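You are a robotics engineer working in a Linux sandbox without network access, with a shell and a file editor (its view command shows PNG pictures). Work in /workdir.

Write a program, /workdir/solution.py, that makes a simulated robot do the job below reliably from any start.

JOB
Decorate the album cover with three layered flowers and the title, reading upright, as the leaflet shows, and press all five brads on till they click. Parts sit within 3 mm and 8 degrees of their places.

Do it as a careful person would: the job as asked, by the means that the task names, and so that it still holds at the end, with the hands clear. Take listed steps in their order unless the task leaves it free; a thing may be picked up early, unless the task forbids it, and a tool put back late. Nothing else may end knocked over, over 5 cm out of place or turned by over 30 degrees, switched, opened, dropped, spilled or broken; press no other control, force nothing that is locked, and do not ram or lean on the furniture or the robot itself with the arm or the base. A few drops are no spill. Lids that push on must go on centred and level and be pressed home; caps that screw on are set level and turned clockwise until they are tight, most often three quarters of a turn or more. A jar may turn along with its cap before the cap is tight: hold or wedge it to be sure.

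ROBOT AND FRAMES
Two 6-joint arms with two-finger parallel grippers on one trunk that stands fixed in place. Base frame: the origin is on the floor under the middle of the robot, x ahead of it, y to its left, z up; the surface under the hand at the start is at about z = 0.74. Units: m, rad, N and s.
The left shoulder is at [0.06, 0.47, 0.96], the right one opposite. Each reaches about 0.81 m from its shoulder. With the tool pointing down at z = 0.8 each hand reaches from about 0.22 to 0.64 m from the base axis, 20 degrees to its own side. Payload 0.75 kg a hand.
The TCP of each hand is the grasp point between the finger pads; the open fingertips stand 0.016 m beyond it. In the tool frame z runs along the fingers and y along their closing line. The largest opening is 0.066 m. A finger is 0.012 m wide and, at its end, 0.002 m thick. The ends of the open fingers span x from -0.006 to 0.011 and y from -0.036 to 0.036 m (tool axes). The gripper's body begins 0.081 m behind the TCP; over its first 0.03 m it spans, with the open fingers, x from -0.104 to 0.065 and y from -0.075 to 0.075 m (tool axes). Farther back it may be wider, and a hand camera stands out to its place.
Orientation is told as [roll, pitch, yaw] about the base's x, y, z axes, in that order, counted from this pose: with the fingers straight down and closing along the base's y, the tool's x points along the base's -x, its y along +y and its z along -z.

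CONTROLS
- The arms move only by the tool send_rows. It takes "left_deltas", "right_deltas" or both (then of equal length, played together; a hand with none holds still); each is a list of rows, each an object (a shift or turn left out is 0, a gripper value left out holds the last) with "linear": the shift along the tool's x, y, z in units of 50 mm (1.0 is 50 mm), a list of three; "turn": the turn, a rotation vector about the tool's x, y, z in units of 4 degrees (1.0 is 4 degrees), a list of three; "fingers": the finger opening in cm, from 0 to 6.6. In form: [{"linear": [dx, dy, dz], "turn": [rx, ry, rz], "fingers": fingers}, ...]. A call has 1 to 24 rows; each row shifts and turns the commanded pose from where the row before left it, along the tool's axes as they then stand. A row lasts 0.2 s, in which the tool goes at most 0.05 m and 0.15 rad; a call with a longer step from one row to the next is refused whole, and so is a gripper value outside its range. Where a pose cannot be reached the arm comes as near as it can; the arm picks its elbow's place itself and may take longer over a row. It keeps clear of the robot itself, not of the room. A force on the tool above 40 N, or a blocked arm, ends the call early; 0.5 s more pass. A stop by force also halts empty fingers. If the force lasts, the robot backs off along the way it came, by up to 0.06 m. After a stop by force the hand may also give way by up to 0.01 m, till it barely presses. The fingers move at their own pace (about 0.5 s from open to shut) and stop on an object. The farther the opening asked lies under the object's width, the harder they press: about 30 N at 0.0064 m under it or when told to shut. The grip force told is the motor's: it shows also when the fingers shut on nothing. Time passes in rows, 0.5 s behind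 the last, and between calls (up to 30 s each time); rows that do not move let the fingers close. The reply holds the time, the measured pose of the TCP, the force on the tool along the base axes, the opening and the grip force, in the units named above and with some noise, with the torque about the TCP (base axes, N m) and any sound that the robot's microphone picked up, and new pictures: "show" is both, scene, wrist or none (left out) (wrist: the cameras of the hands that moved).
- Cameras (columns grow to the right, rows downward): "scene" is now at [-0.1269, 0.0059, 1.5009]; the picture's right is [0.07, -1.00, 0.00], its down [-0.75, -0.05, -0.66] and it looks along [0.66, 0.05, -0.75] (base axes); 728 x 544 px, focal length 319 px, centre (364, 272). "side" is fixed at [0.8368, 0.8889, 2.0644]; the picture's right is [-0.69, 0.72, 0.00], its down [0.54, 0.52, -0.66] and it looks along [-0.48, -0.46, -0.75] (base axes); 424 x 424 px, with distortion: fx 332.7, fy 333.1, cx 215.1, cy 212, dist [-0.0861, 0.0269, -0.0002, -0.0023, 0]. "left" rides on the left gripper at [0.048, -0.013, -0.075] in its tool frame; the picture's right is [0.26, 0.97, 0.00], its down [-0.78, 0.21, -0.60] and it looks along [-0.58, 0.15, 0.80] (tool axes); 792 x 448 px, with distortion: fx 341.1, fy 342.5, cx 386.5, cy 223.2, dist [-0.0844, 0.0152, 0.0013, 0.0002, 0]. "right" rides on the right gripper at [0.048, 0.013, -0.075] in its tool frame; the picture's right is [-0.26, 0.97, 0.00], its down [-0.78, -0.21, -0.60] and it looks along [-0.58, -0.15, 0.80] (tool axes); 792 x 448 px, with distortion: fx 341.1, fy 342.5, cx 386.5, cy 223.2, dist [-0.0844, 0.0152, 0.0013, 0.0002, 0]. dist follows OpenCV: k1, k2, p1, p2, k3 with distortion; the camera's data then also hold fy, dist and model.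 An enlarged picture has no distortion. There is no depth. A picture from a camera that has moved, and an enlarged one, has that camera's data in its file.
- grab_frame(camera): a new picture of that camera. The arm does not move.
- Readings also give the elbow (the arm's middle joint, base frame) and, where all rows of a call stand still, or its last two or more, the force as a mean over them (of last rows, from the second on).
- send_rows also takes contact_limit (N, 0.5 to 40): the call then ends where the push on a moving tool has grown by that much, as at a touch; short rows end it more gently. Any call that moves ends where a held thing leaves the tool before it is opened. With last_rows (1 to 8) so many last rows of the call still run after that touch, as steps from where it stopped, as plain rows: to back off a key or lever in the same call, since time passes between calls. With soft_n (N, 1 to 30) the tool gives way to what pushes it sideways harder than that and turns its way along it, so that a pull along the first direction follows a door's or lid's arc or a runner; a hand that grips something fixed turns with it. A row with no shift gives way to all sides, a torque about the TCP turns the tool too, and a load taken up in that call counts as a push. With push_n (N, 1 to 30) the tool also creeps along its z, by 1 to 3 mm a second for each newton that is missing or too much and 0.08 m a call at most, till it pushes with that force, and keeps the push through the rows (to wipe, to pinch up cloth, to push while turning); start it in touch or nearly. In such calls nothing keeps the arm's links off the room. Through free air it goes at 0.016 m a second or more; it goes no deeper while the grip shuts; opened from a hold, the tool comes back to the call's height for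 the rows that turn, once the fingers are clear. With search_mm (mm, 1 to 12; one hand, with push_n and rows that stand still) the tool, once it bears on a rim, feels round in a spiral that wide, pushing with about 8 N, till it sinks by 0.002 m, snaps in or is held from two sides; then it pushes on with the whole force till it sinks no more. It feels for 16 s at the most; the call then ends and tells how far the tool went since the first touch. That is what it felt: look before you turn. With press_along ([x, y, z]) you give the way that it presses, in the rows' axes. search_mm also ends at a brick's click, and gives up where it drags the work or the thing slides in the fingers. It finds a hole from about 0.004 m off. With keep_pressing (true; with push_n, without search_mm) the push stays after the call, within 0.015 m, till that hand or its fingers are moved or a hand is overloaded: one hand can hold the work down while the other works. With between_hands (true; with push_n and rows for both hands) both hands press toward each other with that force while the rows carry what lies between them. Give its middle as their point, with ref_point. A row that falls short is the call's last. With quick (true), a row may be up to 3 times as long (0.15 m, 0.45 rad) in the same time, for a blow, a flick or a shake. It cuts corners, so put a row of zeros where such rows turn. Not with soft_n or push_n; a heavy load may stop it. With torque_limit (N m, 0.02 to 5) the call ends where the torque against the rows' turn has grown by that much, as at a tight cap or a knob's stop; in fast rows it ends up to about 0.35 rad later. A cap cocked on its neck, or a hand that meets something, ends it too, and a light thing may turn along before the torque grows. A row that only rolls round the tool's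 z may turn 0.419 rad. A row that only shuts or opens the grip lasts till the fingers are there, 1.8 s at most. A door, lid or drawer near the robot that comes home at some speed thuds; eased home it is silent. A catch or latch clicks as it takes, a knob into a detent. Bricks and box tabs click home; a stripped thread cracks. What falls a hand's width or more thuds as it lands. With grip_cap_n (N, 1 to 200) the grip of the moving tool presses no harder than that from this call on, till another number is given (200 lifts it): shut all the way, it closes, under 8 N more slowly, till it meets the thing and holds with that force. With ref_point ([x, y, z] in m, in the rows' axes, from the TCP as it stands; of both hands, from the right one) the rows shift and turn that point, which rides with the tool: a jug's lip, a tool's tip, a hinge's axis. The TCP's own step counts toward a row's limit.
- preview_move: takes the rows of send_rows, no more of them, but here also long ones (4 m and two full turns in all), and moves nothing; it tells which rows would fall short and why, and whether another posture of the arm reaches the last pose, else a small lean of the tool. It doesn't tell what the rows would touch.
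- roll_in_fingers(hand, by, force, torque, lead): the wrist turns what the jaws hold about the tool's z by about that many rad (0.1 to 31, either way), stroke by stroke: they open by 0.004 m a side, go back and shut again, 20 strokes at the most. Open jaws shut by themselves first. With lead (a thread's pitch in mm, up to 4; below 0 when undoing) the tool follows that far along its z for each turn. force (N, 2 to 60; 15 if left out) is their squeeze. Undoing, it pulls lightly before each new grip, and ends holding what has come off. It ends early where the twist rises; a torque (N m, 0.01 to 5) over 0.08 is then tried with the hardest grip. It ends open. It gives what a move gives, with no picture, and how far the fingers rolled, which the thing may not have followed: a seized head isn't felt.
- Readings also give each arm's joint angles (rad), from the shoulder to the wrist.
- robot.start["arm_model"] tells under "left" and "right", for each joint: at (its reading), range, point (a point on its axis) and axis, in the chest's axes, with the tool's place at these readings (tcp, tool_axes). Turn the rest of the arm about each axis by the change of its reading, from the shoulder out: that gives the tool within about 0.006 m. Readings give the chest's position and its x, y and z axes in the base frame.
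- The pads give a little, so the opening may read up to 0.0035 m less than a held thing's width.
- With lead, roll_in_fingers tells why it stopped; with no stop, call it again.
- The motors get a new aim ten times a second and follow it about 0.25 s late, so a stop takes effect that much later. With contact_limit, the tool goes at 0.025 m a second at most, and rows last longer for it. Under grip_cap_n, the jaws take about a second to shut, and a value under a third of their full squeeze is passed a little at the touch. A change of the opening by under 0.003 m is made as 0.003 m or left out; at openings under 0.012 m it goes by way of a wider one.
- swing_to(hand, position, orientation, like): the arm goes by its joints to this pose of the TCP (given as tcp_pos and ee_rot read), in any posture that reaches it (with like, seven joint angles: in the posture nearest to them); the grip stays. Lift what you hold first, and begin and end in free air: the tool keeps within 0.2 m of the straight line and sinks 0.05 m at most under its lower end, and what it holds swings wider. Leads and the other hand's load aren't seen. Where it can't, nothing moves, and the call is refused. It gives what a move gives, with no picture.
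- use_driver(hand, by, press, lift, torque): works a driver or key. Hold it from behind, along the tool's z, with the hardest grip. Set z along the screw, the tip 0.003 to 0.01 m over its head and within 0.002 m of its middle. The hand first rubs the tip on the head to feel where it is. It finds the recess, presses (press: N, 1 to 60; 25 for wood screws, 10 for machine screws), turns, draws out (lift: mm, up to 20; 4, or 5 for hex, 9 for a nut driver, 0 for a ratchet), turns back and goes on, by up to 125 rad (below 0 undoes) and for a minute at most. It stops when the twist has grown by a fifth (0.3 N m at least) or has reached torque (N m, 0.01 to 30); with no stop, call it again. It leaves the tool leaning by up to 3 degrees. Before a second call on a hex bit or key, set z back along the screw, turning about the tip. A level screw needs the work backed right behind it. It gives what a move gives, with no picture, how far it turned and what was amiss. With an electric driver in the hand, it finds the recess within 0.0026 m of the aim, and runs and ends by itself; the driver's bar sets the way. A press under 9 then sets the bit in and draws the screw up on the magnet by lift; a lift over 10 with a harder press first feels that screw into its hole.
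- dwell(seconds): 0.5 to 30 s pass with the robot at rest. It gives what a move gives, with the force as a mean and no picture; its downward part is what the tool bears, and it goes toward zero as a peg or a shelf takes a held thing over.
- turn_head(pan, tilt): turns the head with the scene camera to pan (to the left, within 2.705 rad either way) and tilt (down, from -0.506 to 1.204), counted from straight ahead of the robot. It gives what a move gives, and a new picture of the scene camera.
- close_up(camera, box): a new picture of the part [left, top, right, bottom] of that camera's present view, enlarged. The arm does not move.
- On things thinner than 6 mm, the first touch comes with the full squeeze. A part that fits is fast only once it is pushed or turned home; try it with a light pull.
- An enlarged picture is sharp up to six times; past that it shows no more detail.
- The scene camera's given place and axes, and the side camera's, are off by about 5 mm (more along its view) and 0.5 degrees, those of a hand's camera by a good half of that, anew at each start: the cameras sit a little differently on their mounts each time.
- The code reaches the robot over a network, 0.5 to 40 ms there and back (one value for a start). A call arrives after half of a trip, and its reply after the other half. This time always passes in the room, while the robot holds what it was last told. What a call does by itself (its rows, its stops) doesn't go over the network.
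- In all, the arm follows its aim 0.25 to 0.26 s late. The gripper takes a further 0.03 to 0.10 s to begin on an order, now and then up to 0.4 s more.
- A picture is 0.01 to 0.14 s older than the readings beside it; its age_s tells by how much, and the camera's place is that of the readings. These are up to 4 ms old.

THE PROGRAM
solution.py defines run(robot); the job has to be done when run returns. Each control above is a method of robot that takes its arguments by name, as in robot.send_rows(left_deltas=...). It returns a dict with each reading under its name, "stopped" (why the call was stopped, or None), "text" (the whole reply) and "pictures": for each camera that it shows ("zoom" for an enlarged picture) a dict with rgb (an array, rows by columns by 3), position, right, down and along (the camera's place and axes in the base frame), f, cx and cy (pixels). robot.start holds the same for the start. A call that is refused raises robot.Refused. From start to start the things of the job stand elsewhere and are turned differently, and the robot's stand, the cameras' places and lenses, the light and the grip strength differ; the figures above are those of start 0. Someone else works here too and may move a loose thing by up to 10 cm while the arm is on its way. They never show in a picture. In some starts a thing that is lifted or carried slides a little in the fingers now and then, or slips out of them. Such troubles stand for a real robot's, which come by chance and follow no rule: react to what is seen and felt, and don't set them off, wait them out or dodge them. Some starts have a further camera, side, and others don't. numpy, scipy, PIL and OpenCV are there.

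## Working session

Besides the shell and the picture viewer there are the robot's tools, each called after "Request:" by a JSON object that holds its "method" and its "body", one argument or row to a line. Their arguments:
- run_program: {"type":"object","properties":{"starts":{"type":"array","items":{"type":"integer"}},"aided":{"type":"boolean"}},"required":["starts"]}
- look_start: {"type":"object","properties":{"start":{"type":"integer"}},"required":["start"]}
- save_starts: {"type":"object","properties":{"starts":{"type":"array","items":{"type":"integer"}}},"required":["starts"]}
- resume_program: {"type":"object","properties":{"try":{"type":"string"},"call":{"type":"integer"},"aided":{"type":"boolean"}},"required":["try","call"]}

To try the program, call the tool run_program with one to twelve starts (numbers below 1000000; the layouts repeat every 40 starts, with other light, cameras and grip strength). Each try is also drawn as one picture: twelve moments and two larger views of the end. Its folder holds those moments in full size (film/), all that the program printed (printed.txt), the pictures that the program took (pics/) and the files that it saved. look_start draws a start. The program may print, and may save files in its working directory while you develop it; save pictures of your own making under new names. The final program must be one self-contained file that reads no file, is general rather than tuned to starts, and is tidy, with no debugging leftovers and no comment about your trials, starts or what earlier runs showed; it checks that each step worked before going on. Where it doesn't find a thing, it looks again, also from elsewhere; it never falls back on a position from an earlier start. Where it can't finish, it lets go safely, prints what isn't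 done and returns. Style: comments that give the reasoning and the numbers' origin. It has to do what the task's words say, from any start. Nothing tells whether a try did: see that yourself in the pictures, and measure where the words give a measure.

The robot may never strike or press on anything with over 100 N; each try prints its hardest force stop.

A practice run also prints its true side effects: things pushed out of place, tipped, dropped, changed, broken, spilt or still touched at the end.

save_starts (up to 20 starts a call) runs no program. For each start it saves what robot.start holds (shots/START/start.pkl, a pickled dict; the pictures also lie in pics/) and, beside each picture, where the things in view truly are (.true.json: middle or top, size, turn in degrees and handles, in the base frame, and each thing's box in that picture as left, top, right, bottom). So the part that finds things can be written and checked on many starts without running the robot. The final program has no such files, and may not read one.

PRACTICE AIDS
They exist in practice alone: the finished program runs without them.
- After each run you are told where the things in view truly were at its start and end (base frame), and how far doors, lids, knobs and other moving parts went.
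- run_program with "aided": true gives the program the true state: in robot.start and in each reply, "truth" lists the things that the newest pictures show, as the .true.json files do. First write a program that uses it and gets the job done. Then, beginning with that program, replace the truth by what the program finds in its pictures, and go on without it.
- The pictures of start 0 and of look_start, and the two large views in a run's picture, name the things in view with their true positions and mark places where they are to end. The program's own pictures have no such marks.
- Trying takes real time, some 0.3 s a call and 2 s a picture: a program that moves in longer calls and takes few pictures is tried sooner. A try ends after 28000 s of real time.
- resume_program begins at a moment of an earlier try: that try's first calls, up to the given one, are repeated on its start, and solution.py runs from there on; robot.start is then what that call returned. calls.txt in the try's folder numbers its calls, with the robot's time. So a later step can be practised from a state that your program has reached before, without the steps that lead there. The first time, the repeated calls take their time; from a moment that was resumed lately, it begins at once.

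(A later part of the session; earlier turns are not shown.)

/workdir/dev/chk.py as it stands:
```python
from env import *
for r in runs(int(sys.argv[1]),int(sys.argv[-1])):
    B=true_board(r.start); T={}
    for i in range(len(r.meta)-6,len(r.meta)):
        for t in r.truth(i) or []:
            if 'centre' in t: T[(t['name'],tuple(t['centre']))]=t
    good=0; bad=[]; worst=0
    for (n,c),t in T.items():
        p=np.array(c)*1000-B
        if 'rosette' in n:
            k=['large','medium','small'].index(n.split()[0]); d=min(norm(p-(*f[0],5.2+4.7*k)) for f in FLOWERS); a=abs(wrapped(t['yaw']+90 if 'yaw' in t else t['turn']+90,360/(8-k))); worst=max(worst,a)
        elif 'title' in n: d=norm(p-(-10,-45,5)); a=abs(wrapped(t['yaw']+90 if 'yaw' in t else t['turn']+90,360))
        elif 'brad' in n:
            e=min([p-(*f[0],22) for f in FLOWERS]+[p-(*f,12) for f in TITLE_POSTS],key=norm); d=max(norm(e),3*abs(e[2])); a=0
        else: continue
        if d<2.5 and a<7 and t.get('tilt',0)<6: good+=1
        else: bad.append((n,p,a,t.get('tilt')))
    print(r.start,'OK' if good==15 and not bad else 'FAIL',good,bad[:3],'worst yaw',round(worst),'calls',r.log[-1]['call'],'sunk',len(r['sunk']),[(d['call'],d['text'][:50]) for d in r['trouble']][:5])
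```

Request:
{"method": "run_program", "body": {
  "starts": [202,203,205,206,207,208,209,212,213,214,62,222],
  "aided": true
}}

```text
start 202: the program ran to its end; ended at 923 s after 644 calls; force stops 0; side effects: none; picture: runs/025_start202/film.png
truly, at the start (base frame, m): large paper rosette middle [0.545, 0.345, 0.772], turned -90.0 degrees; large paper rosette middle [0.365, 0.345, 0.772], turned -90.0 degrees; large paper rosette middle [0.455, 0.345, 0.772], turned -90.0 degrees; medium paper rosette middle [0.365, 0.255, 0.772], turned -90.0 degrees; medium paper rosette middle [0.455, 0.255, 0.772], turned -90.0 degrees; medium paper rosette middle [0.545, 0.255, 0.772], turned -90.0 degrees; small paper rosette middle [0.455, -0.17, 0.772], turned -90.0 degrees; small paper rosette middle [0.545, -0.17, 0.772], turned -90.0 degrees; small paper rosette middle [0.365, -0.17, 0.772], turned -90.0 degrees; title plate middle [0.35, 0.08, 0.77], turned -90.0 degrees; copper brad middle [0.547, -0.047, 0.763], turned -80.0 degrees; copper brad middle [0.312, -0.231, 0.763], turned 83.0 degrees; copper brad middle [0.626, -0.153, 0.763], turned -109.0 degrees; copper brad middle [0.357, -0.059, 0.763], turned 81.0 degrees; copper brad middle [0.494, -0.106, 0.763], turned -19.0 degrees; cover project board middle [0.465, 0.08, 0.757], turned -90.0 degrees
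truly, at the end (base frame, m): large paper rosette middle [0.45, 0.137, 0.763], turned -89.0 degrees; large paper rosette middle [0.556, 0.125, 0.763], turned -88.0 degrees; large paper rosette middle [0.56, 0.025, 0.763], turned -90.0 degrees; medium paper rosette middle [0.45, 0.137, 0.768], turned -90.0 degrees; medium paper rosette middle [0.556, 0.125, 0.768], turned -88.0 degrees; medium paper rosette middle [0.561, 0.025, 0.768], turned -90.0 degrees; small paper rosette middle [0.45, 0.138, 0.772], turned -90.0 degrees; small paper rosette middle [0.556, 0.125, 0.772], turned -88.0 degrees; small paper rosette middle [0.561, 0.024, 0.772], turned -90.0 degrees; title plate middle [0.455, 0.035, 0.763], turned -90.0 degrees; copper brad middle [0.45, 0.138, 0.78], turned 132.0 degrees; copper brad middle [0.455, 0.072, 0.77], turned -100.0 degrees; copper brad middle [0.555, 0.125, 0.78], turned 106.0 degrees; copper brad middle [0.456, -0.002, 0.77], turned -4.0 degrees; cloth middle [0.674, 0.583, 0.746], its own corners [[0.536, 0.685, 0.743], [0.535, 0.478, 0.745], [0.825, 0.503, 0.741], [0.812, 0.641, 0.741]], 59% lying open; cover project board middle [0.465, 0.08, 0.757], turned -90.0 degrees
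Looking again: the brad 4 does not go onto its post.
real 2462 cpu 166 {'swing_to': [16, 58], 'turn_head+pic': [1, 2], 'close_up+pic': [12, 14], 'send_rows': [479, 1543], 'send_rows+pic': [136, 466]}

start 203: the program ran to its end; ended at 906 s after 621 calls; force stops 0; side effects: none; picture: runs/025_start203/film.png
truly, at the start (base frame, m): large paper rosette middle [0.595, 0.195, 0.772], turned -90.0 degrees; large paper rosette middle [0.415, 0.195, 0.772], turned -90.0 degrees; large paper rosette middle [0.505, 0.195, 0.772], turned -90.0 degrees; medium paper rosette middle [0.415, 0.105, 0.772], turned -90.0 degrees; medium paper rosette middle [0.505, 0.105, 0.772], turned -90.0 degrees; medium paper rosette middle [0.595, 0.105, 0.772], turned -90.0 degrees; small paper rosette middle [0.505, -0.32, 0.772], turned -90.0 degrees; small paper rosette middle [0.595, -0.32, 0.772], turned -90.0 degrees; small paper rosette middle [0.415, -0.32, 0.772], turned -90.0 degrees; title plate middle [0.4, -0.07, 0.77], turned -90.0 degrees; copper brad middle [0.547, -0.277, 0.763], turned -24.0 degrees; copper brad middle [0.371, -0.166, 0.763], turned 97.0 degrees; copper brad middle [0.379, -0.346, 0.763], turned -171.0 degrees; copper brad middle [0.638, -0.373, 0.763], turned -135.0 degrees; copper brad middle [0.38, -0.303, 0.763], turned 6.0 degrees; cover project board middle [0.515, -0.07, 0.757], turned -90.0 degrees
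truly, at the end (base frame, m): large paper rosette middle [0.5, -0.012, 0.763], turned -90.0 degrees; large paper rosette middle [0.605, -0.025, 0.763], turned -90.0 degrees; large paper rosette middle [0.611, -0.124, 0.763], turned -82.0 degrees; medium paper rosette middle [0.5, -0.012, 0.768], turned -90.0 degrees; medium paper rosette middle [0.605, -0.025, 0.768], turned -89.0 degrees; medium paper rosette middle [0.611, -0.124, 0.768], turned -79.0 degrees; small paper rosette middle [0.5, -0.012, 0.772], turned -89.0 degrees; small paper rosette middle [0.605, -0.025, 0.772], turned -89.0 degrees; small paper rosette middle [0.611, -0.124, 0.772], turned -89.0 degrees; title plate middle [0.505, -0.116, 0.763], turned -90.0 degrees; copper brad middle [0.501, -0.012, 0.78], turned -13.0 degrees; copper brad middle [0.506, -0.078, 0.77], turned 94.0 degrees; copper brad middle [0.606, -0.025, 0.78], turned 98.0 degrees; copper brad middle [0.611, -0.125, 0.78], turned -122.0 degrees; copper brad middle [0.506, -0.152, 0.77], turned -14.0 degrees; cloth middle [0.724, 0.433, 0.746], its own corners [[0.586, 0.535, 0.743], [0.585, 0.328, 0.745], [0.875, 0.353, 0.741], [0.862, 0.491, 0.741]], 59% lying open
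Stopped: a rosette does not stay straight.
Not done: large red rosette, medium pink rosette
real 2202 cpu 166 {'swing_to': [13, 47], 'turn_head+pic': [1, 3], 'close_up+pic': [12, 16], 'send_rows': [461, 1323], 'send_rows+pic': [134, 425]}

start 205: the program ran to its end; ended at 845 s after 552 calls; force stops 0; side effects: none; picture: runs/025_start205/film.png
truly, at the start (base frame, m): large paper rosette middle [0.595, 0.245, 0.772], turned -90.0 degrees; large paper rosette middle [0.415, 0.245, 0.772], turned -90.0 degrees; large paper rosette middle [0.505, 0.245, 0.772], turned -90.0 degrees; medium paper rosette middle [0.415, 0.155, 0.772], turned -90.0 degrees; medium paper rosette middle [0.505, 0.155, 0.772], turned -90.0 degrees; medium paper rosette middle [0.595, 0.155, 0.772], turned -90.0 degrees; small paper rosette middle [0.505, -0.27, 0.772], turned -90.0 degrees; small paper rosette middle [0.595, -0.27, 0.772], turned -90.0 degrees; small paper rosette middle [0.415, -0.27, 0.772], turned -90.0 degrees; title plate middle [0.4, -0.02, 0.77], turned -90.0 degrees; copper brad middle [0.42, -0.109, 0.763], turned -69.0 degrees; copper brad middle [0.366, -0.133, 0.763], turned -159.0 degrees; copper brad middle [0.49, -0.156, 0.763], turned 36.0 degrees; copper brad middle [0.647, -0.306, 0.763], turned 4.0 degrees; copper brad middle [0.641, -0.206, 0.763], turned -135.0 degrees; cover project board middle [0.515, -0.02, 0.757], turned -90.0 degrees
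truly, at the end (base frame, m): large paper rosette middle [0.499, 0.037, 0.763], turned -88.0 degrees; large paper rosette middle [0.604, 0.024, 0.763], turned -89.0 degrees; large paper rosette middle [0.609, -0.075, 0.763], turned -91.0 degrees; medium paper rosette middle [0.5, 0.037, 0.768], turned -90.0 degrees; medium paper rosette middle [0.605, 0.024, 0.768], turned -89.0 degrees; medium paper rosette middle [0.609, -0.075, 0.768], turned -91.0 degrees; small paper rosette middle [0.5, 0.037, 0.772], turned -90.0 degrees; small paper rosette middle [0.605, 0.024, 0.772], turned -89.0 degrees; small paper rosette middle [0.609, -0.076, 0.772], turned -88.0 degrees; title plate middle [0.504, -0.066, 0.763], turned -90.0 degrees; copper brad middle [0.505, -0.102, 0.77], turned -84.0 degrees; copper brad middle [0.605, 0.025, 0.78], turned -150.0 degrees; copper brad middle [0.505, -0.028, 0.77], turned 56.0 degrees; copper brad middle [0.5, 0.038, 0.78], turned 58.0 degrees; cloth middle [0.724, 0.483, 0.746], its own corners [[0.586, 0.585, 0.743], [0.585, 0.378, 0.745], [0.875, 0.403, 0.741], [0.862, 0.541, 0.741]], 59% lying open
real 1991 cpu 157 {'swing_to': [16, 69], 'turn_head+pic': [1, 3], 'close_up+pic': [12, 14], 'send_rows': [410, 1181], 'send_rows+pic': [113, 366]}

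start 206: the program ran to its end; ended at 1018 s after 670 calls; force stops 0; side effects: none; picture: runs/025_start206/film.png
truly, at the start (base frame, m): large paper rosette middle [0.595, 0.345, 0.772], turned -90.0 degrees; large paper rosette middle [0.415, 0.345, 0.772], turned -90.0 degrees; large paper rosette middle [0.505, 0.345, 0.772], turned -90.0 degrees; medium paper rosette middle [0.415, 0.255, 0.772], turned -90.0 degrees; medium paper rosette middle [0.505, 0.255, 0.772], turned -90.0 degrees; medium paper rosette middle [0.595, 0.255, 0.772], turned -90.0 degrees; small paper rosette middle [0.505, -0.17, 0.772], turned -90.0 degrees; small paper rosette middle [0.595, -0.17, 0.772], turned -90.0 degrees; small paper rosette middle [0.415, -0.17, 0.772], turned -90.0 degrees; title plate middle [0.4, 0.08, 0.77], turned -90.0 degrees; copper brad middle [0.37, -0.073, 0.763], turned -85.0 degrees; copper brad middle [0.421, -0.022, 0.763], turned 171.0 degrees; copper brad middle [0.383, -0.234, 0.763], turned 54.0 degrees; copper brad middle [0.653, -0.197, 0.763], turned 158.0 degrees; copper brad middle [0.476, -0.142, 0.763], turned -102.0 degrees; cover project board middle [0.515, 0.08, 0.757], turned -90.0 degrees
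truly, at the end (base frame, m): large paper rosette middle [0.5, 0.138, 0.763], turned -90.0 degrees; large paper rosette middle [0.605, 0.125, 0.763], turned -90.0 degrees; large paper rosette middle [0.61, 0.025, 0.763], turned -91.0 degrees; medium paper rosette middle [0.5, 0.139, 0.768], turned -90.0 degrees; medium paper rosette middle [0.605, 0.125, 0.768], turned -90.0 degrees; medium paper rosette middle [0.61, 0.025, 0.768], turned -91.0 degrees; small paper rosette middle [0.5, 0.138, 0.772], turned -90.0 degrees; small paper rosette middle [0.606, 0.126, 0.772], turned -92.0 degrees; small paper rosette middle [0.61, 0.025, 0.772], turned -91.0 degrees; title plate middle [0.505, 0.035, 0.763], turned -90.0 degrees; copper brad middle [0.505, 0.072, 0.77], turned 129.0 degrees; copper brad middle [0.5, 0.138, 0.78], turned -173.0 degrees; copper brad middle [0.505, -0.002, 0.77], turned -71.0 degrees
Looking again: the brad 3 is no longer where it was seen.
Looking again: the medium orange rosette is no longer where it was seen.
Stopped: the medium orange rosette could not be put in its place.
Not done: medium orange rosette
real 2358 cpu 207 {'swing_to': [23, 91], 'turn_head+pic': [1, 2], 'close_up+pic': [24, 30], 'send_rows': [484, 1361], 'send_rows+pic': [138, 438]}

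start 207: the program ran to its end; ended at 862 s after 560 calls; force stops 0; side effects: none; picture: runs/025_start207/film.png
truly, at the start (base frame, m): large paper rosette middle [0.595, 0.245, 0.772], turned -90.0 degrees; large paper rosette middle [0.415, 0.245, 0.772], turned -90.0 degrees; large paper rosette middle [0.505, 0.245, 0.772], turned -90.0 degrees; medium paper rosette middle [0.415, 0.155, 0.772], turned -90.0 degrees; medium paper rosette middle [0.505, 0.155, 0.772], turned -90.0 degrees; medium paper rosette middle [0.595, 0.155, 0.772], turned -90.0 degrees; small paper rosette middle [0.505, -0.27, 0.772], turned -90.0 degrees; small paper rosette middle [0.595, -0.27, 0.772], turned -90.0 degrees; small paper rosette middle [0.415, -0.27, 0.772], turned -90.0 degrees; title plate middle [0.4, -0.02, 0.77], turned -90.0 degrees; copper brad middle [0.387, -0.162, 0.763], turned -41.0 degrees; copper brad middle [0.433, -0.242, 0.763], turned -13.0 degrees; copper brad middle [0.67, -0.293, 0.763], turned 179.0 degrees; copper brad middle [0.676, -0.176, 0.763], turned -42.0 degrees; copper brad middle [0.422, -0.15, 0.763], turned -84.0 degrees; cover project board middle [0.515, -0.02, 0.757], turned -90.0 degrees
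truly, at the end (base frame, m): large paper rosette middle [0.499, 0.038, 0.763], turned -89.0 degrees; large paper rosette middle [0.604, 0.024, 0.763], turned -90.0 degrees; large paper rosette middle [0.61, -0.076, 0.763], turned -91.0 degrees; medium paper rosette middle [0.5, 0.037, 0.768], turned -90.0 degrees; medium paper rosette middle [0.604, 0.024, 0.768], turned -90.0 degrees; medium paper rosette middle [0.61, -0.076, 0.768], turned -92.0 degrees; small paper rosette middle [0.5, 0.038, 0.772], turned -92.0 degrees; small paper rosette middle [0.604, 0.024, 0.772], turned -90.0 degrees; title plate middle [0.504, -0.066, 0.763], turned -90.0 degrees; copper brad middle [0.604, 0.024, 0.78], turned -16.0 degrees; copper brad middle [0.504, -0.029, 0.77], turned 47.0 degrees; copper brad middle [0.504, -0.103, 0.77], turned -55.0 degrees; copper brad middle [0.499, 0.037, 0.78], turned 1.0 degrees; cloth middle [0.724, 0.483, 0.746], its own corners [[0.586, 0.585, 0.743], [0.585, 0.378, 0.745], [0.875, 0.403, 0.741], [0.862, 0.541, 0.741]], 59% lying open
real 2047 cpu 159 {'swing_to': [16, 58], 'turn_head+pic': [1, 3], 'close_up+pic': [12, 15], 'send_rows': [415, 1220], 'send_rows+pic': [116, 366]}

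start 208: the program ran to its end; ended at 816 s after 569 calls; force stops 0; side effects: none; picture: runs/025_start208/film.png
truly, at the start (base frame, m): large paper rosette middle [0.595, 0.345, 0.772], turned -90.0 degrees; large paper rosette middle [0.415, 0.345, 0.772], turned -90.0 degrees; large paper rosette middle [0.505, 0.345, 0.772], turned -90.0 degrees; medium paper rosette middle [0.415, 0.255, 0.772], turned -90.0 degrees; medium paper rosette middle [0.505, 0.255, 0.772], turned -90.0 degrees; medium paper rosette middle [0.595, 0.255, 0.772], turned -90.0 degrees; small paper rosette middle [0.505, -0.17, 0.772], turned -90.0 degrees; small paper rosette middle [0.595, -0.17, 0.772], turned -90.0 degrees; small paper rosette middle [0.415, -0.17, 0.772], turned -90.0 degrees; title plate middle [0.4, 0.08, 0.77], turned -90.0 degrees; copper brad middle [0.461, -0.113, 0.763], turned 148.0 degrees; copper brad middle [0.497, -0.097, 0.763], turned -81.0 degrees; copper brad middle [0.356, -0.177, 0.763], turned 31.0 degrees; copper brad middle [0.375, -0.231, 0.763], turned -89.0 degrees; copper brad middle [0.659, -0.12, 0.763], turned 161.0 degrees; cover project board middle [0.515, 0.08, 0.757], turned -90.0 degrees
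truly, at the end (base frame, m): large paper rosette middle [0.499, 0.138, 0.763], turned -90.0 degrees; large paper rosette middle [0.604, 0.126, 0.763], turned -90.0 degrees; large paper rosette middle [0.609, 0.026, 0.763], turned -90.0 degrees; medium paper rosette middle [0.5, 0.139, 0.768], turned -90.0 degrees; medium paper rosette middle [0.605, 0.126, 0.768], turned -91.0 degrees; medium paper rosette middle [0.609, 0.026, 0.768], turned -90.0 degrees; small paper rosette middle [0.499, 0.139, 0.772], turned -89.0 degrees; small paper rosette middle [0.605, 0.126, 0.772], turned -91.0 degrees; title plate middle [0.504, 0.035, 0.763], turned -90.0 degrees; copper brad middle [0.499, 0.138, 0.78], turned -75.0 degrees; copper brad middle [0.504, 0.072, 0.77], turned 31.0 degrees; copper brad middle [0.504, -0.002, 0.77], turned 158.0 degrees
real 2008 cpu 150 {'swing_to': [16, 47], 'turn_head+pic': [1, 3], 'close_up+pic': [12, 16], 'send_rows': [424, 1191], 'send_rows+pic': [116, 383]}

start 209: the program ran to its end; ended at 811 s after 531 calls; force stops 0; side effects: none; picture: runs/025_start209/film.png
truly, at the start (base frame, m): large paper rosette middle [0.495, 0.295, 0.772], turned -90.0 degrees; large paper rosette middle [0.315, 0.295, 0.772], turned -90.0 degrees; large paper rosette middle [0.405, 0.295, 0.772], turned -90.0 degrees; medium paper rosette middle [0.315, 0.205, 0.772], turned -90.0 degrees; medium paper rosette middle [0.405, 0.205, 0.772], turned -90.0 degrees; medium paper rosette middle [0.495, 0.205, 0.772], turned -90.0 degrees; small paper rosette middle [0.405, -0.22, 0.772], turned -90.0 degrees; small paper rosette middle [0.495, -0.22, 0.772], turned -90.0 degrees; small paper rosette middle [0.315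, -0.22, 0.772], turned -90.0 degrees; title plate middle [0.3, 0.03, 0.77], turned -90.0 degrees; copper brad middle [0.386, -0.139, 0.763], turned -98.0 degrees; copper brad middle [0.308, -0.185, 0.763], turned -56.0 degrees; copper brad middle [0.36, -0.189, 0.763], turned -163.0 degrees; copper brad middle [0.282, -0.217, 0.763], turned -117.0 degrees; copper brad middle [0.407, -0.104, 0.763], turned 106.0 degrees; cover project board middle [0.415, 0.03, 0.757], turned -90.0 degrees
truly, at the end (base frame, m): large paper rosette middle [0.399, 0.087, 0.763], turned -90.0 degrees; large paper rosette middle [0.505, 0.074, 0.763], turned -91.0 degrees; large paper rosette middle [0.51, -0.026, 0.763], turned -90.0 degrees; medium paper rosette middle [0.399, 0.087, 0.768], turned -90.0 degrees; medium paper rosette middle [0.505, 0.074, 0.768], turned -91.0 degrees; medium paper rosette middle [0.509, -0.025, 0.768], turned -89.0 degrees; small paper rosette middle [0.399, 0.087, 0.772], turned -90.0 degrees; small paper rosette middle [0.505, 0.074, 0.772], turned -91.0 degrees; small paper rosette middle [0.509, -0.026, 0.772], turned -88.0 degrees; title plate middle [0.404, -0.016, 0.763], turned -90.0 degrees; copper brad middle [0.509, -0.026, 0.78], turned -77.0 degrees; copper brad middle [0.404, 0.021, 0.77], turned -111.0 degrees; copper brad middle [0.399, 0.087, 0.78], turned 128.0 degrees; copper brad middle [0.404, -0.053, 0.77], turned -31.0 degrees; copper brad middle [0.504, 0.074, 0.78], turned 141.0 degrees; cloth middle [0.624, 0.533, 0.746], its own corners [[0.486, 0.635, 0.743], [0.485, 0.428, 0.745], [0.775, 0.453, 0.741], [0.762, 0.591, 0.741]], 59% lying open
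Looking again: the brad 2 is no longer where it was seen.
Looking again: the brad 5 is no longer where it was seen.
real 1856 cpu 169 {'swing_to': [13, 47], 'turn_head+pic': [1, 3], 'close_up+pic': [18, 21], 'send_rows': [385, 1050], 'send_rows+pic': [114, 358]}

start 212: the program ran to its end; ended at 809 s after 549 calls; force stops 0; side effects: none; picture: runs/025_start212/film.png
truly, at the start (base frame, m): large paper rosette middle [0.545, 0.195, 0.772], turned -90.0 degrees; large paper rosette middle [0.365, 0.195, 0.772], turned -90.0 degrees; large paper rosette middle [0.455, 0.195, 0.772], turned -90.0 degrees; medium paper rosette middle [0.365, 0.105, 0.772], turned -90.0 degrees; medium paper rosette middle [0.455, 0.105, 0.772], turned -90.0 degrees; medium paper rosette middle [0.545, 0.105, 0.772], turned -90.0 degrees; small paper rosette middle [0.455, -0.32, 0.772], turned -90.0 degrees; small paper rosette middle [0.545, -0.32, 0.772], turned -90.0 degrees; small paper rosette middle [0.365, -0.32, 0.772], turned -90.0 degrees; title plate middle [0.35, -0.07, 0.77], turned -90.0 degrees; copper brad middle [0.368, -0.18, 0.763], turned -158.0 degrees; copper brad middle [0.581, -0.215, 0.763], turned 20.0 degrees; copper brad middle [0.302, -0.278, 0.763], turned 166.0 degrees; copper brad middle [0.439, -0.216, 0.763], turned -32.0 degrees; copper brad middle [0.597, -0.261, 0.763], turned -39.0 degrees; cover project board middle [0.465, -0.07, 0.757], turned -90.0 degrees
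truly, at the end (base frame, m): large paper rosette middle [0.45, -0.012, 0.763], turned -92.0 degrees; large paper rosette middle [0.554, -0.026, 0.763], turned -90.0 degrees; large paper rosette middle [0.56, -0.126, 0.763], turned -90.0 degrees; medium paper rosette middle [0.45, -0.012, 0.768], turned -92.0 degrees; medium paper rosette middle [0.554, -0.026, 0.768], turned -90.0 degrees; medium paper rosette middle [0.56, -0.126, 0.768], turned -90.0 degrees; small paper rosette middle [0.45, -0.013, 0.772], turned -92.0 degrees; small paper rosette middle [0.554, -0.026, 0.772], turned -90.0 degrees; small paper rosette middle [0.56, -0.125, 0.772], turned -87.0 degrees; title plate middle [0.455, -0.116, 0.763], turned -90.0 degrees; copper brad middle [0.455, -0.079, 0.77], turned -170.0 degrees; copper brad middle [0.555, -0.026, 0.78], turned 14.0 degrees; copper brad middle [0.455, -0.153, 0.77], turned 152.0 degrees; copper brad middle [0.45, -0.013, 0.78], turned -17.0 degrees; copper brad middle [0.56, -0.126, 0.78], turned -22.0 degrees; cloth middle [0.674, 0.433, 0.746], its own corners [[0.536, 0.535, 0.743], [0.535, 0.328, 0.745], [0.825, 0.353, 0.741], [0.812, 0.491, 0.741]], 59% lying open
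real 1936 cpu 156 {'swing_to': [13, 48], 'turn_head+pic': [1, 2], 'close_up+pic': [12, 15], 'send_rows': [407, 1141], 'send_rows+pic': [116, 377]}

start 213: the program ran to its end; ended at 817 s after 526 calls; force stops 0; side effects: none; picture: runs/025_start213/film.png
truly, at the start (base frame, m): large paper rosette middle [0.545, 0.245, 0.772], turned -90.0 degrees; large paper rosette middle [0.365, 0.245, 0.772], turned -90.0 degrees; large paper rosette middle [0.455, 0.245, 0.772], turned -90.0 degrees; medium paper rosette middle [0.365, 0.155, 0.772], turned -90.0 degrees; medium paper rosette middle [0.455, 0.155, 0.772], turned -90.0 degrees; medium paper rosette middle [0.545, 0.155, 0.772], turned -90.0 degrees; small paper rosette middle [0.455, -0.27, 0.772], turned -90.0 degrees; small paper rosette middle [0.545, -0.27, 0.772], turned -90.0 degrees; small paper rosette middle [0.365, -0.27, 0.772], turned -90.0 degrees; title plate middle [0.35, -0.02, 0.77], turned -90.0 degrees; copper brad middle [0.317, -0.191, 0.763], turned 114.0 degrees; copper brad middle [0.354, -0.159, 0.763], turned 39.0 degrees; copper brad middle [0.302, -0.232, 0.763], turned 72.0 degrees; copper brad middle [0.446, -0.156, 0.763], turned 29.0 degrees; copper brad middle [0.627, -0.184, 0.763], turned 117.0 degrees; cover project board middle [0.465, -0.02, 0.757], turned -90.0 degrees
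truly, at the end (base frame, m): large paper rosette middle [0.449, 0.038, 0.763], turned -89.0 degrees; large paper rosette middle [0.555, 0.025, 0.763], turned -91.0 degrees; large paper rosette middle [0.559, -0.076, 0.763], turned -91.0 degrees; medium paper rosette middle [0.449, 0.037, 0.768], turned -90.0 degrees; medium paper rosette middle [0.554, 0.024, 0.768], turned -88.0 degrees; medium paper rosette middle [0.559, -0.076, 0.768], turned -90.0 degrees; small paper rosette middle [0.449, 0.037, 0.772], turned -87.0 degrees; small paper rosette middle [0.554, 0.024, 0.772], turned -88.0 degrees; small paper rosette middle [0.559, -0.076, 0.772], turned -89.0 degrees; title plate middle [0.454, -0.065, 0.763], turned -90.0 degrees; copper brad middle [0.454, -0.029, 0.77], turned 164.0 degrees; copper brad middle [0.449, 0.037, 0.78], turned 109.0 degrees; copper brad middle [0.454, -0.103, 0.77], turned 101.0 degrees; copper brad middle [0.559, -0.076, 0.78], turned 44.0 degrees; copper brad middle [0.554, 0.024, 0.78], turned 117.0 degrees; cloth middle [0.674, 0.483, 0.746], its own corners [[0.536, 0.585, 0.743], [0.535, 0.378, 0.745], [0.825, 0.403, 0.741], [0.812, 0.541, 0.741]], 59% lying open
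real 1924 cpu 149 {'swing_to': [14, 54], 'turn_head+pic': [1, 3], 'close_up+pic': [12, 16], 'send_rows': [387, 1143], 'send_rows+pic': [112, 359]}

start 214: the program ran to its end; ended at 840 s after 563 calls; force stops 0; side effects: none; picture: runs/025_start214/film.png
truly, at the start (base frame, m): large paper rosette middle [0.495, 0.145, 0.772], turned -90.0 degrees; large paper rosette middle [0.315, 0.145, 0.772], turned -90.0 degrees; large paper rosette middle [0.405, 0.145, 0.772], turned -90.0 degrees; medium paper rosette middle [0.315, 0.055, 0.772], turned -90.0 degrees; medium paper rosette middle [0.405, 0.055, 0.772], turned -90.0 degrees; medium paper rosette middle [0.495, 0.055, 0.772], turned -90.0 degrees; small paper rosette middle [0.405, -0.37, 0.772], turned -90.0 degrees; small paper rosette middle [0.495, -0.37, 0.772], turned -90.0 degrees; small paper rosette middle [0.315, -0.37, 0.772], turned -90.0 degrees; title plate middle [0.3, -0.12, 0.77], turned -90.0 degrees; copper brad middle [0.416, -0.251, 0.763], turned 83.0 degrees; copper brad middle [0.316, -0.333, 0.763], turned 94.0 degrees; copper brad middle [0.578, -0.329, 0.763], turned -90.0 degrees; copper brad middle [0.497, -0.327, 0.763], turned 72.0 degrees; copper brad middle [0.506, -0.25, 0.763], turned -80.0 degrees; cover project board middle [0.415, -0.12, 0.757], turned -90.0 degrees
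truly, at the end (base frame, m): large paper rosette middle [0.399, -0.063, 0.763], turned -91.0 degrees; large paper rosette middle [0.504, -0.076, 0.763], turned -90.0 degrees; large paper rosette middle [0.509, -0.176, 0.763], turned -90.0 degrees; medium paper rosette middle [0.399, -0.063, 0.768], turned -91.0 degrees; medium paper rosette middle [0.504, -0.076, 0.768], turned -89.0 degrees; medium paper rosette middle [0.509, -0.176, 0.768], turned -91.0 degrees; small paper rosette middle [0.399, -0.063, 0.772], turned -92.0 degrees; small paper rosette middle [0.504, -0.076, 0.772], turned -91.0 degrees; small paper rosette middle [0.509, -0.176, 0.772], turned -90.0 degrees; title plate middle [0.404, -0.166, 0.763], turned -90.0 degrees; copper brad middle [0.404, -0.129, 0.77], turned 88.0 degrees; copper brad middle [0.404, -0.203, 0.77], turned 94.0 degrees; copper brad middle [0.504, -0.076, 0.78], turned -33.0 degrees; copper brad middle [0.509, -0.176, 0.78], turned -79.0 degrees; cloth middle [0.624, 0.383, 0.746], its own corners [[0.486, 0.485, 0.743], [0.485, 0.278, 0.745], [0.775, 0.303, 0.741], [0.762, 0.441, 0.741]], 59% lying open; cover project board middle [0.415, -0.12, 0.757], turned -90.0 degrees
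Looking again: the right arm did not get through (stopped in row 2 (right hand): the held thing left the tool; the commanded pose is now the measured one).
real 2055 cpu 175 {'swing_to': [12, 47], 'turn_head+pic': [1, 3], 'close_up+pic': [18, 26], 'send_rows': [417, 1255], 'send_rows+pic': [115, 381]}

start 62: the program ran to its end; ended at 1052 s after 652 calls; force stops 0; side effects: none; picture: runs/025_start62/film.png
truly, at the start (base frame, m): large paper rosette middle [0.645, 0.295, 0.772], turned -90.0 degrees; large paper rosette middle [0.465, 0.295, 0.772], turned -90.0 degrees; large paper rosette middle [0.555, 0.295, 0.772], turned -90.0 degrees; medium paper rosette middle [0.465, 0.205, 0.772], turned -90.0 degrees; medium paper rosette middle [0.555, 0.205, 0.772], turned -90.0 degrees; medium paper rosette middle [0.645, 0.205, 0.772], turned -90.0 degrees; small paper rosette middle [0.555, -0.22, 0.772], turned -90.0 degrees; small paper rosette middle [0.645, -0.22, 0.772], turned -90.0 degrees; small paper rosette middle [0.465, -0.22, 0.772], turned -90.0 degrees; title plate middle [0.45, 0.03, 0.77], turned -90.0 degrees; copper brad middle [0.483, -0.116, 0.763], turned 124.0 degrees; copper brad middle [0.681, -0.127, 0.763], turned 71.0 degrees; copper brad middle [0.551, -0.196, 0.763], turned -83.0 degrees; copper brad middle [0.412, -0.206, 0.763], turned 66.0 degrees; copper brad middle [0.438, -0.045, 0.763], turned -44.0 degrees; cover project board middle [0.565, 0.03, 0.757], turned -90.0 degrees
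truly, at the end (base frame, m): large paper rosette middle [0.55, 0.088, 0.763], turned -90.0 degrees; large paper rosette middle [0.655, 0.075, 0.763], turned -93.0 degrees; large paper rosette middle [0.659, -0.025, 0.763], turned 45.0 degrees; medium paper rosette middle [0.549, 0.088, 0.768], turned -89.0 degrees; medium paper rosette middle [0.654, 0.076, 0.768], turned -91.0 degrees; medium paper rosette middle [0.66, -0.025, 0.768], turned 114.0 degrees; small paper rosette middle [0.549, 0.088, 0.772], turned -89.0 degrees; small paper rosette middle [0.655, 0.075, 0.772], turned -91.0 degrees; small paper rosette middle [0.66, -0.025, 0.772], turned 150.0 degrees; title plate middle [0.554, -0.016, 0.763], turned -90.0 degrees; copper brad middle [0.549, 0.088, 0.78], turned 147.0 degrees; copper brad middle [0.555, -0.052, 0.77], turned 62.0 degrees; copper brad middle [0.554, 0.022, 0.77], turned -14.0 degrees; copper brad middle [0.654, 0.075, 0.78], turned -48.0 degrees
real 2471 cpu 201 {'swing_to': [22, 89], 'turn_head+pic': [1, 3], 'close_up+pic': [12, 13], 'send_rows': [489, 1561], 'send_rows+pic': [128, 434]}

start 222: the program ran to its end; ended at 1302 s after 778 calls; force stops 0; side effects: none; picture: runs/025_start222/film.png
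truly, at the start (base frame, m): large paper rosette middle [0.645, 0.295, 0.772], turned -90.0 degrees; large paper rosette middle [0.465, 0.295, 0.772], turned -90.0 degrees; large paper rosette middle [0.555, 0.295, 0.772], turned -90.0 degrees; medium paper rosette middle [0.465, 0.205, 0.772], turned -90.0 degrees; medium paper rosette middle [0.555, 0.205, 0.772], turned -90.0 degrees; medium paper rosette middle [0.645, 0.205, 0.772], turned -90.0 degrees; small paper rosette middle [0.555, -0.22, 0.772], turned -90.0 degrees; small paper rosette middle [0.645, -0.22, 0.772], turned -90.0 degrees; small paper rosette middle [0.465, -0.22, 0.772], turned -90.0 degrees; title plate middle [0.45, 0.03, 0.77], turned -90.0 degrees; copper brad middle [0.483, -0.116, 0.763], turned 124.0 degrees; copper brad middle [0.681, -0.127, 0.763], turned 71.0 degrees; copper brad middle [0.551, -0.196, 0.763], turned -83.0 degrees; copper brad middle [0.412, -0.206, 0.763], turned 66.0 degrees; copper brad middle [0.438, -0.045, 0.763], turned -45.0 degrees; cover project board middle [0.565, 0.03, 0.757], turned -90.0 degrees
truly, at the end (base frame, m): large paper rosette middle [0.551, 0.088, 0.763], turned -91.0 degrees; large paper rosette middle [0.656, 0.075, 0.763], turned -91.0 degrees; large paper rosette middle [0.66, -0.025, 0.763], turned 45.0 degrees; medium paper rosette middle [0.551, 0.087, 0.768], turned -91.0 degrees; medium paper rosette middle [0.656, 0.075, 0.768], turned -87.0 degrees; medium paper rosette middle [0.66, -0.026, 0.768], turned 117.0 degrees; small paper rosette middle [0.55, 0.087, 0.772], turned -90.0 degrees; small paper rosette middle [0.655, 0.074, 0.772], turned -92.0 degrees; small paper rosette middle [0.66, -0.025, 0.772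], turned -44.0 degrees; title plate middle [0.555, -0.016, 0.763], turned -90.0 degrees; copper brad middle [0.55, 0.088, 0.78], turned 150.0 degrees; copper brad middle [0.555, -0.052, 0.77], turned 60.0 degrees; copper brad middle [0.555, 0.022, 0.77], turned -13.0 degrees; copper brad middle [0.66, -0.025, 0.78], turned -5.0 degrees; copper brad middle [0.655, 0.075, 0.78], turned -48.0 degrees; fern album cover middle [0.605, 0.03, 0.769], turned -90.0 degrees
Looking again: no hand gets at the small yellow rosette.
Looking again: no hand gets at the small yellow rosette.
Looking again: no hand gets at the small yellow rosette.
Looking again: no hand gets at the small yellow rosette.
Looking again: no hand gets at the small yellow rosette.
Looking again: no hand gets at the small yellow rosette.
Looking again: no hand gets at the small yellow rosette.
Looking again: no hand gets at the small yellow rosette.
ine 1690, in install
    NOTE('trouble', text=str(trouble))
    ~~~~^^^^^^^^^^^^^^^^^^^^^^^^^^^^^^
  File "solution.py", line 1747, in NOTE
    if tag=='trouble' and sum(e['tag']=='trouble' and 'no longer' not in e['text'] for e in LOG)>=8 or Recorder.n>1000 and tag=='move': raise RuntimeError('dev limit')
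                                                                                                                                        ^^^^^^^^^^^^^^^^^^^^^^^^^^^^^^^
RuntimeError: dev limit

real 3089 cpu 265 {'swing_to': [29, 142], 'turn_head+pic': [1, 3], 'close_up+pic': [36, 37], 'send_rows': [552, 1941], 'send_rows+pic': [160, 505]}
```

```bash
cd /workdir/dev; python chk.py 25 | cut -c1-330; cat yw.py; cat cv.py
```

```text
202 OK 15 [] worst yaw 2 calls 644 sunk 20 [(523, 'the brad 4 does not go onto its post')]
203 FAIL 13 [('large paper rosette', array([ 96., -54.,   5.]), 8.0, 0), ('medium paper rosette', array([ 96., -54.,  10.]), 11.0, 0)] worst yaw 11 calls 621 sunk 15 []
205 OK 15 [] worst yaw 2 calls 552 sunk 15 []
206 OK 15 [] worst yaw 2 calls 670 sunk 15 [(439, 'the brad 3 is no longer where it was seen'), (599, 'the medium orange rosette is no longer where it wa')]
207 OK 15 [] worst yaw 2 calls 560 sunk 15 []
208 OK 15 [] worst yaw 1 calls 569 sunk 15 []
209 OK 15 [] worst yaw 2 calls 531 sunk 15 [(374, 'the brad 2 is no longer where it was seen'), (468, 'the brad 5 is no longer where it was seen')]
212 OK 15 [] worst yaw 3 calls 549 sunk 15 []
213 OK 15 [] worst yaw 3 calls 526 sunk 16 []
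214 OK 15 [] worst yaw 2 calls 563 sunk 16 [(101, 'the right arm did not get through (stopped in row ')]
222 FAIL 14 [('small paper rosette', array([ 95., -55.,  14.]), 14.0, 0)] worst yaw 14 calls 778 sunk 16 [(694, 'no hand gets at the small yellow rosette'), (699, 'no hand gets at the small yellow rosette'), (714, 'no hand gets at the small yellow rosette'), (729, 'no hand gets at the small yellow rosette'), (744, 'no hand gets 
62 OK 15 [] worst yaw 3 calls 652 sunk 15 []
# when did placed rosettes turn: python dev/yw.py a b
from env import *
for r in runs(*map(int,sys.argv[1:3])):
    last={}; out=[]; who={d['call']:d['who'][-2:] for d in r['follow']}
    for d in r['call']:
        for t in d['reply'].get('truth') or []:
            if 'rosette' in t['name']:
                p=np.array(t['centre'])*1000-true_board(r.start)
                for k,(n,_) in enumerate(FLOWERS):
                    if norm(p[:2]-n)<4 and p[2]<26:
                        key=t['name'][:5]+str(k+1)
                        if abs(t['yaw']-last.get(key,-90))>=3: out.append(f"{d['call']} {key} {last.get(key,-90)+90}>{t['yaw']+90} z{p[2]:.0f} {who.get(d['call'],'')}")
                        last[key]=t['yaw']
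    print(r.start,*out,sep='\n   ')
# changes of the cover / large rosettes on posts: python cv.py RUN
from env import *
for r in ([Run(sys.argv[1])] if '_' in sys.argv[1] else runs(*map(int,sys.argv[1:3]))):
    B=true_board(r.start); last={}; who={d['call']:d['who'][-3:] for d in r['follow']}
    for d in r['call']:
        for t in d['reply'].get('truth') or []:
            if 'centre' not in t: continue
            c=np.array(t['centre'])*1000-B
            if 'large' in t['name'] and c[2]<12:
                for k,p in enumerate([(90,45),(95,-55),(-15,58)]):
                    if norm(c[:2]-p)<6:
                        if k in last and (abs(c[2]-last[k][1][2])>1.5 or norm(c-last[k][1])>2.5): print(r.start,'P',k+1,last[k][0],'->',d['call'],last[k][1],c,who.get(d['call'])); last[k]=(d['call'],c)
                        last[k]=(d['call'],last.get(k,(0,c))[1])
```

```bash
cd /workdir/dev; python yw.py 25 25 | cut -c1-110; ./tlf 025_start203 540 625 | head -50
```

```text
202
203
   347 small2 3.0>-6.0 z14 ['thread', 'sink']
   567 large2 -1.0>3.0 z5 ['carry', 'line']
   567 mediu2 0.0>7.0 z10 ['carry', 'line']
   567 small2 -6.0>1.0 z14 ['carry', 'line']
   585 large2 3.0>0.0 z5 ['carry', 'line']
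   585 mediu2 7.0>0.0 z10 ['carry', 'line']
   585 small2 0.0>-8.0 z14 ['carry', 'line']
   602 large2 0.0>8.0 z5 ['carry', 'line']
   602 mediu2 1.0>11.0 z10 ['carry', 'line']
   602 small2 -8.0>1.0 z14 ['carry', 'line']
205
206
207
208
209
   227 small1 -2.0>5.0 z15 ['lay_down', 'line']
   241 small1 8.0>-1.0 z14 ['carry', 'line']
212
213
   327 small3 -2.0>3.0 z14 
214
222
   84 large1 0.0>-6.0 z19 ['lay_down', 'line']
   129 large2 0>135.0 z19 ['thread', 'sink']
   237 mediu2 0>205.0 z18 ['thread', 'sink']
   366 small2 0>57.0 z20 ['thread', 'sink']
   661 large1 -6.0>0.0 z5 ['carry', 'line']
   661 mediu1 -1.0>5.0 z10 ['carry', 'line']
   661 small1 -1.0>5.0 z14 ['carry', 'line']
   663 small2 58.0>47.0 z14 
   689 small1 5.0>0.0 z14 ['carry', 'line']
62
   118 large2 0>135.0 z20 ['thread', 'sink']
   242 mediu2 0>205.0 z23 ['thread', 'sink']
   367 small2 0>240.0 z20 ['thread', 'sink']
540 held pic 117 pose[-10.1 -82.4 13.3 -19.9] quality 0.99 change [-0. -0. -0. 0.] width 13.00 off[-0.1 -0.5 1.3] TRUE[-10. -83. 13.] 76.0 t1
544 found pic 118 pose[-10.3 -82.6 12. -0. ] quality 0.98 TRUE[-10. -83. 14.] 76.0 t0
544 MOVE brad 5 0.2 right [-10.3 -82.6 17. ] (110, 27) [-10.3 -82.6 17. ] (110, 27)
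546 found pic 119 pose[-10.3 -82.6 12. -0. ] quality 0.98 TRUE[-10. -83. 14.] 76.0 t0
552 press force 6 clicks 0 read [-3.9, -1.0, 10.4] pose[ -9.6 -81.9 19.2 -69.9] off[0.4 0.1 7.2]
553 TEXT heard: snap
553 press force 10 clicks 1 read [-1.0, 1.8, 14.1] pose[ -9.8 -81.9 18.2 -70.1] off[0.2 0.1 6.2]
557 inspected pic 120 pose[89.6 44.5 5.5 0.8] quality 0.59 TRUE[90. 44. 5.] 0.0 t0
557 inspected pic 120 pose[89.3 45.1 10.5 0.6] quality 0.57 TRUE[89. 44. 10.] 1.0 t0
557 inspected pic 120 pose[89.5 44.8 15.5 1.6] quality 0.68 TRUE[89. 44. 14.] 1.0 t0
559 inspected pic 121 pose[ 95.2 -55.4 5.5 -0.6] quality 0.66 TRUE[ 95. -56. 5.] -1.0 t0
559 inspected pic 121 pose[ 94.3 -55.7 10.5 -0.2] quality 0.68 TRUE[ 94. -56. 10.] 0.0 t0
559 inspected pic 121 pose[ 94.6 -55.4 15.5 -5.4] quality 0.65 TRUE[ 94. -56. 14.] -6.0 t0
561 inspected pic 122 pose[-15.5 58.5 5.5 -0.2] quality 0.64 TRUE[-16. 58. 5.] 0.0 t0
561 inspected pic 122 pose[-15.6 58. 10.5 0.2] quality 0.68 TRUE[-16. 57. 10.] 0.0 t0
561 inspected pic 122 pose[-15.2 57.7 15.5 0.6] quality 0.68 TRUE[-15. 57. 14.] 1.0 t0
561 MOVE small yellow rosette 3.6 right [ 93.3 -57. 14.2] (49, 33) [ 93.5 -57.2 14.2] (54, 33)
563 found pic 123 pose[ 94.5 -55.4 15.5 -6.3] quality 0.68 TRUE[ 94. -56. 14.] -6.0 t0
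566 gripped pic 124 pose[ 94.7 -54.5 15.5 -7.3] quality 0.61 before[ 91.8 -57.4 13.9 -131.9] toe[ 91.8 -57.6 13.7 -131.9] take[ 92.7 -57.4 14.2 -132.3] width 26.10 TRUE[ 94. -55. 14.] -6.0 t0
572 found pic 125 pose[ 95.7 -54.8 15.5 1.7] quality 0.63 TRUE[ 96. -55. 14.] 2.0 t0
574 inspected pic 126 pose[89.6 44.5 5.5 0. ] quality 0.58 TRUE[90. 44. 5.] 0.0 t0
574 inspected pic 126 pose[89.5 44.9 10.5 0.8] quality 0.60 TRUE[90. 44. 10.] 1.0 t0
574 inspected pic 126 pose[89.5 44.9 15.5 1.8] quality 0.68 TRUE[90. 45. 14.] 1.0 t0
576 inspected pic 127 pose[ 95.4 -55.2 5.5 3.3] quality 0.69 TRUE[ 96. -55. 5.] 3.0 t0
576 inspected pic 127 pose[ 95. -55.8 10.5 7.3] quality 0.69 TRUE[ 95. -56. 10.] 7.0 t0
576 inspected pic 127 pose[ 95.8 -54.7 15.5 1.4] quality 0.63 TRUE[ 96. -55. 14.] 2.0 t0
578 inspected pic 128 pose[-15.5 58.3 5.5 0.1] quality 0.63 TRUE[-15. 58. 5.] 0.0 t0
578 inspected pic 128 pose[-15.6 57.8 10.5 0.4] quality 0.67 TRUE[-15. 58. 10.] 0.0 t0
578 inspected pic 128 pose[-15.2 57.5 15.5 0.9] quality 0.68 TRUE[-15. 57. 14.] 1.0 t0
578 MOVE medium pink rosette 4.3 right [ 93.8 -57.4 9.2] (61, 36) [ 93.5 -57.2 9.2] (54, 36)
580 found pic 129 pose[ 95. -55.7 10.5 7.5] quality 0.71 TRUE[ 95. -56. 10.] 7.0 t0
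584 gripped pic 130 pose[ 95.5 -55.3 12.3 8.4] quality 0.63 before[ 94.1 -57.7 9.6 -118.7] toe[ 95.1 -56.5 11.4 -118.4] take[ 93.6 -58.2 9.2 -118.5] width 36.80 TRUE[ 96. -55. 10.] 7.0 t0
590 found pic 131 pose[ 95.5 -54.9 10.5 0.1] quality 0.66 TRUE[ 96. -55. 10.] 0.0 t0
592 inspected pic 132 pose[90. 44.3 5.5 -0.9] quality 0.57 TRUE[90. 44. 5.] 0.0 t0
592 inspected pic 132 pose[89.7 44.8 10.5 0. ] quality 0.58 TRUE[90. 45. 10.] 1.0 t0
592 inspected pic 132 pose[89.6 44.8 15.5 1.6] quality 0.68 TRUE[90. 45. 14.] 1.0 t0
594 inspected pic 133 pose[ 95.5 -54.8 5.5 0.4] quality 0.67 TRUE[ 96. -55. 5.] 0.0 t0
594 inspected pic 133 pose[ 95.5 -54.9 10.5 0.4] quality 0.65 TRUE[ 96. -55. 10.] 0.0 t0
594 inspected pic 133 pose[ 95.6 -54.5 15.5 -8.5] quality 0.64 TRUE[ 96. -54. 14.] -8.0 t0
596 inspected pic 134 pose[-15.5 58.3 5.5 0.2] quality 0.63 TRUE[-15. 58. 5.] 0.0 t0
596 inspected pic 134 pose[-15.5 57.6 10.5 0.1] quality 0.69 TRUE[-15. 58. 10.] 0.0 t0
596 inspected pic 134 pose[-15.1 57.4 15.5 0.8] quality 0.68 TRUE[-15. 57. 14.] 1.0 t0
596 MOVE small yellow rosette 3.7 right [ 93.2 -56.9 14.2] (45, 33) [ 93.5 -57.2 14.2] (54, 33)
598 found pic 135 pose[ 95.6 -54.6 15.5 -9.6] quality 0.63 TRUE[ 96. -54. 14.] -8.0 t0
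601 gripped pic 136 pose[ 95.4 -54.5 15.5 -8.9] quality 0.59 before[ 93.4 -56.5 13.5 -135.5] toe[ 93.5 -56.3 13. -135.4] take[ 93.7 -56.5 14.2 -135.6] width 26.10 TRUE[ 96. -54. 14.] -8.0 t0
607 found pic 137 pose[ 95.2 -54.6 15.5 0.8] quality 0.63 TRUE[ 96. -54. 14.] 1.0 t0
609 inspected pic 138 pose[90. 44.6 5.5 -0.1] quality 0.58 TRUE[90. 45. 5.] 0.0 t0
609 inspected pic 138 pose[89.4 44.8 10.5 3. ] quality 0.58 TRUE[90. 45. 10.] 1.0 t0
609 inspected pic 138 pose[89.7 44.8 15.5 1.7] quality 0.69 TRUE[90. 45. 14.] 1.0 t0
611 inspected pic 139 pose[ 95.1 -54.5 5.5 8.2] quality 0.63 TRUE[ 96. -54. 5.] 8.0 t0
```

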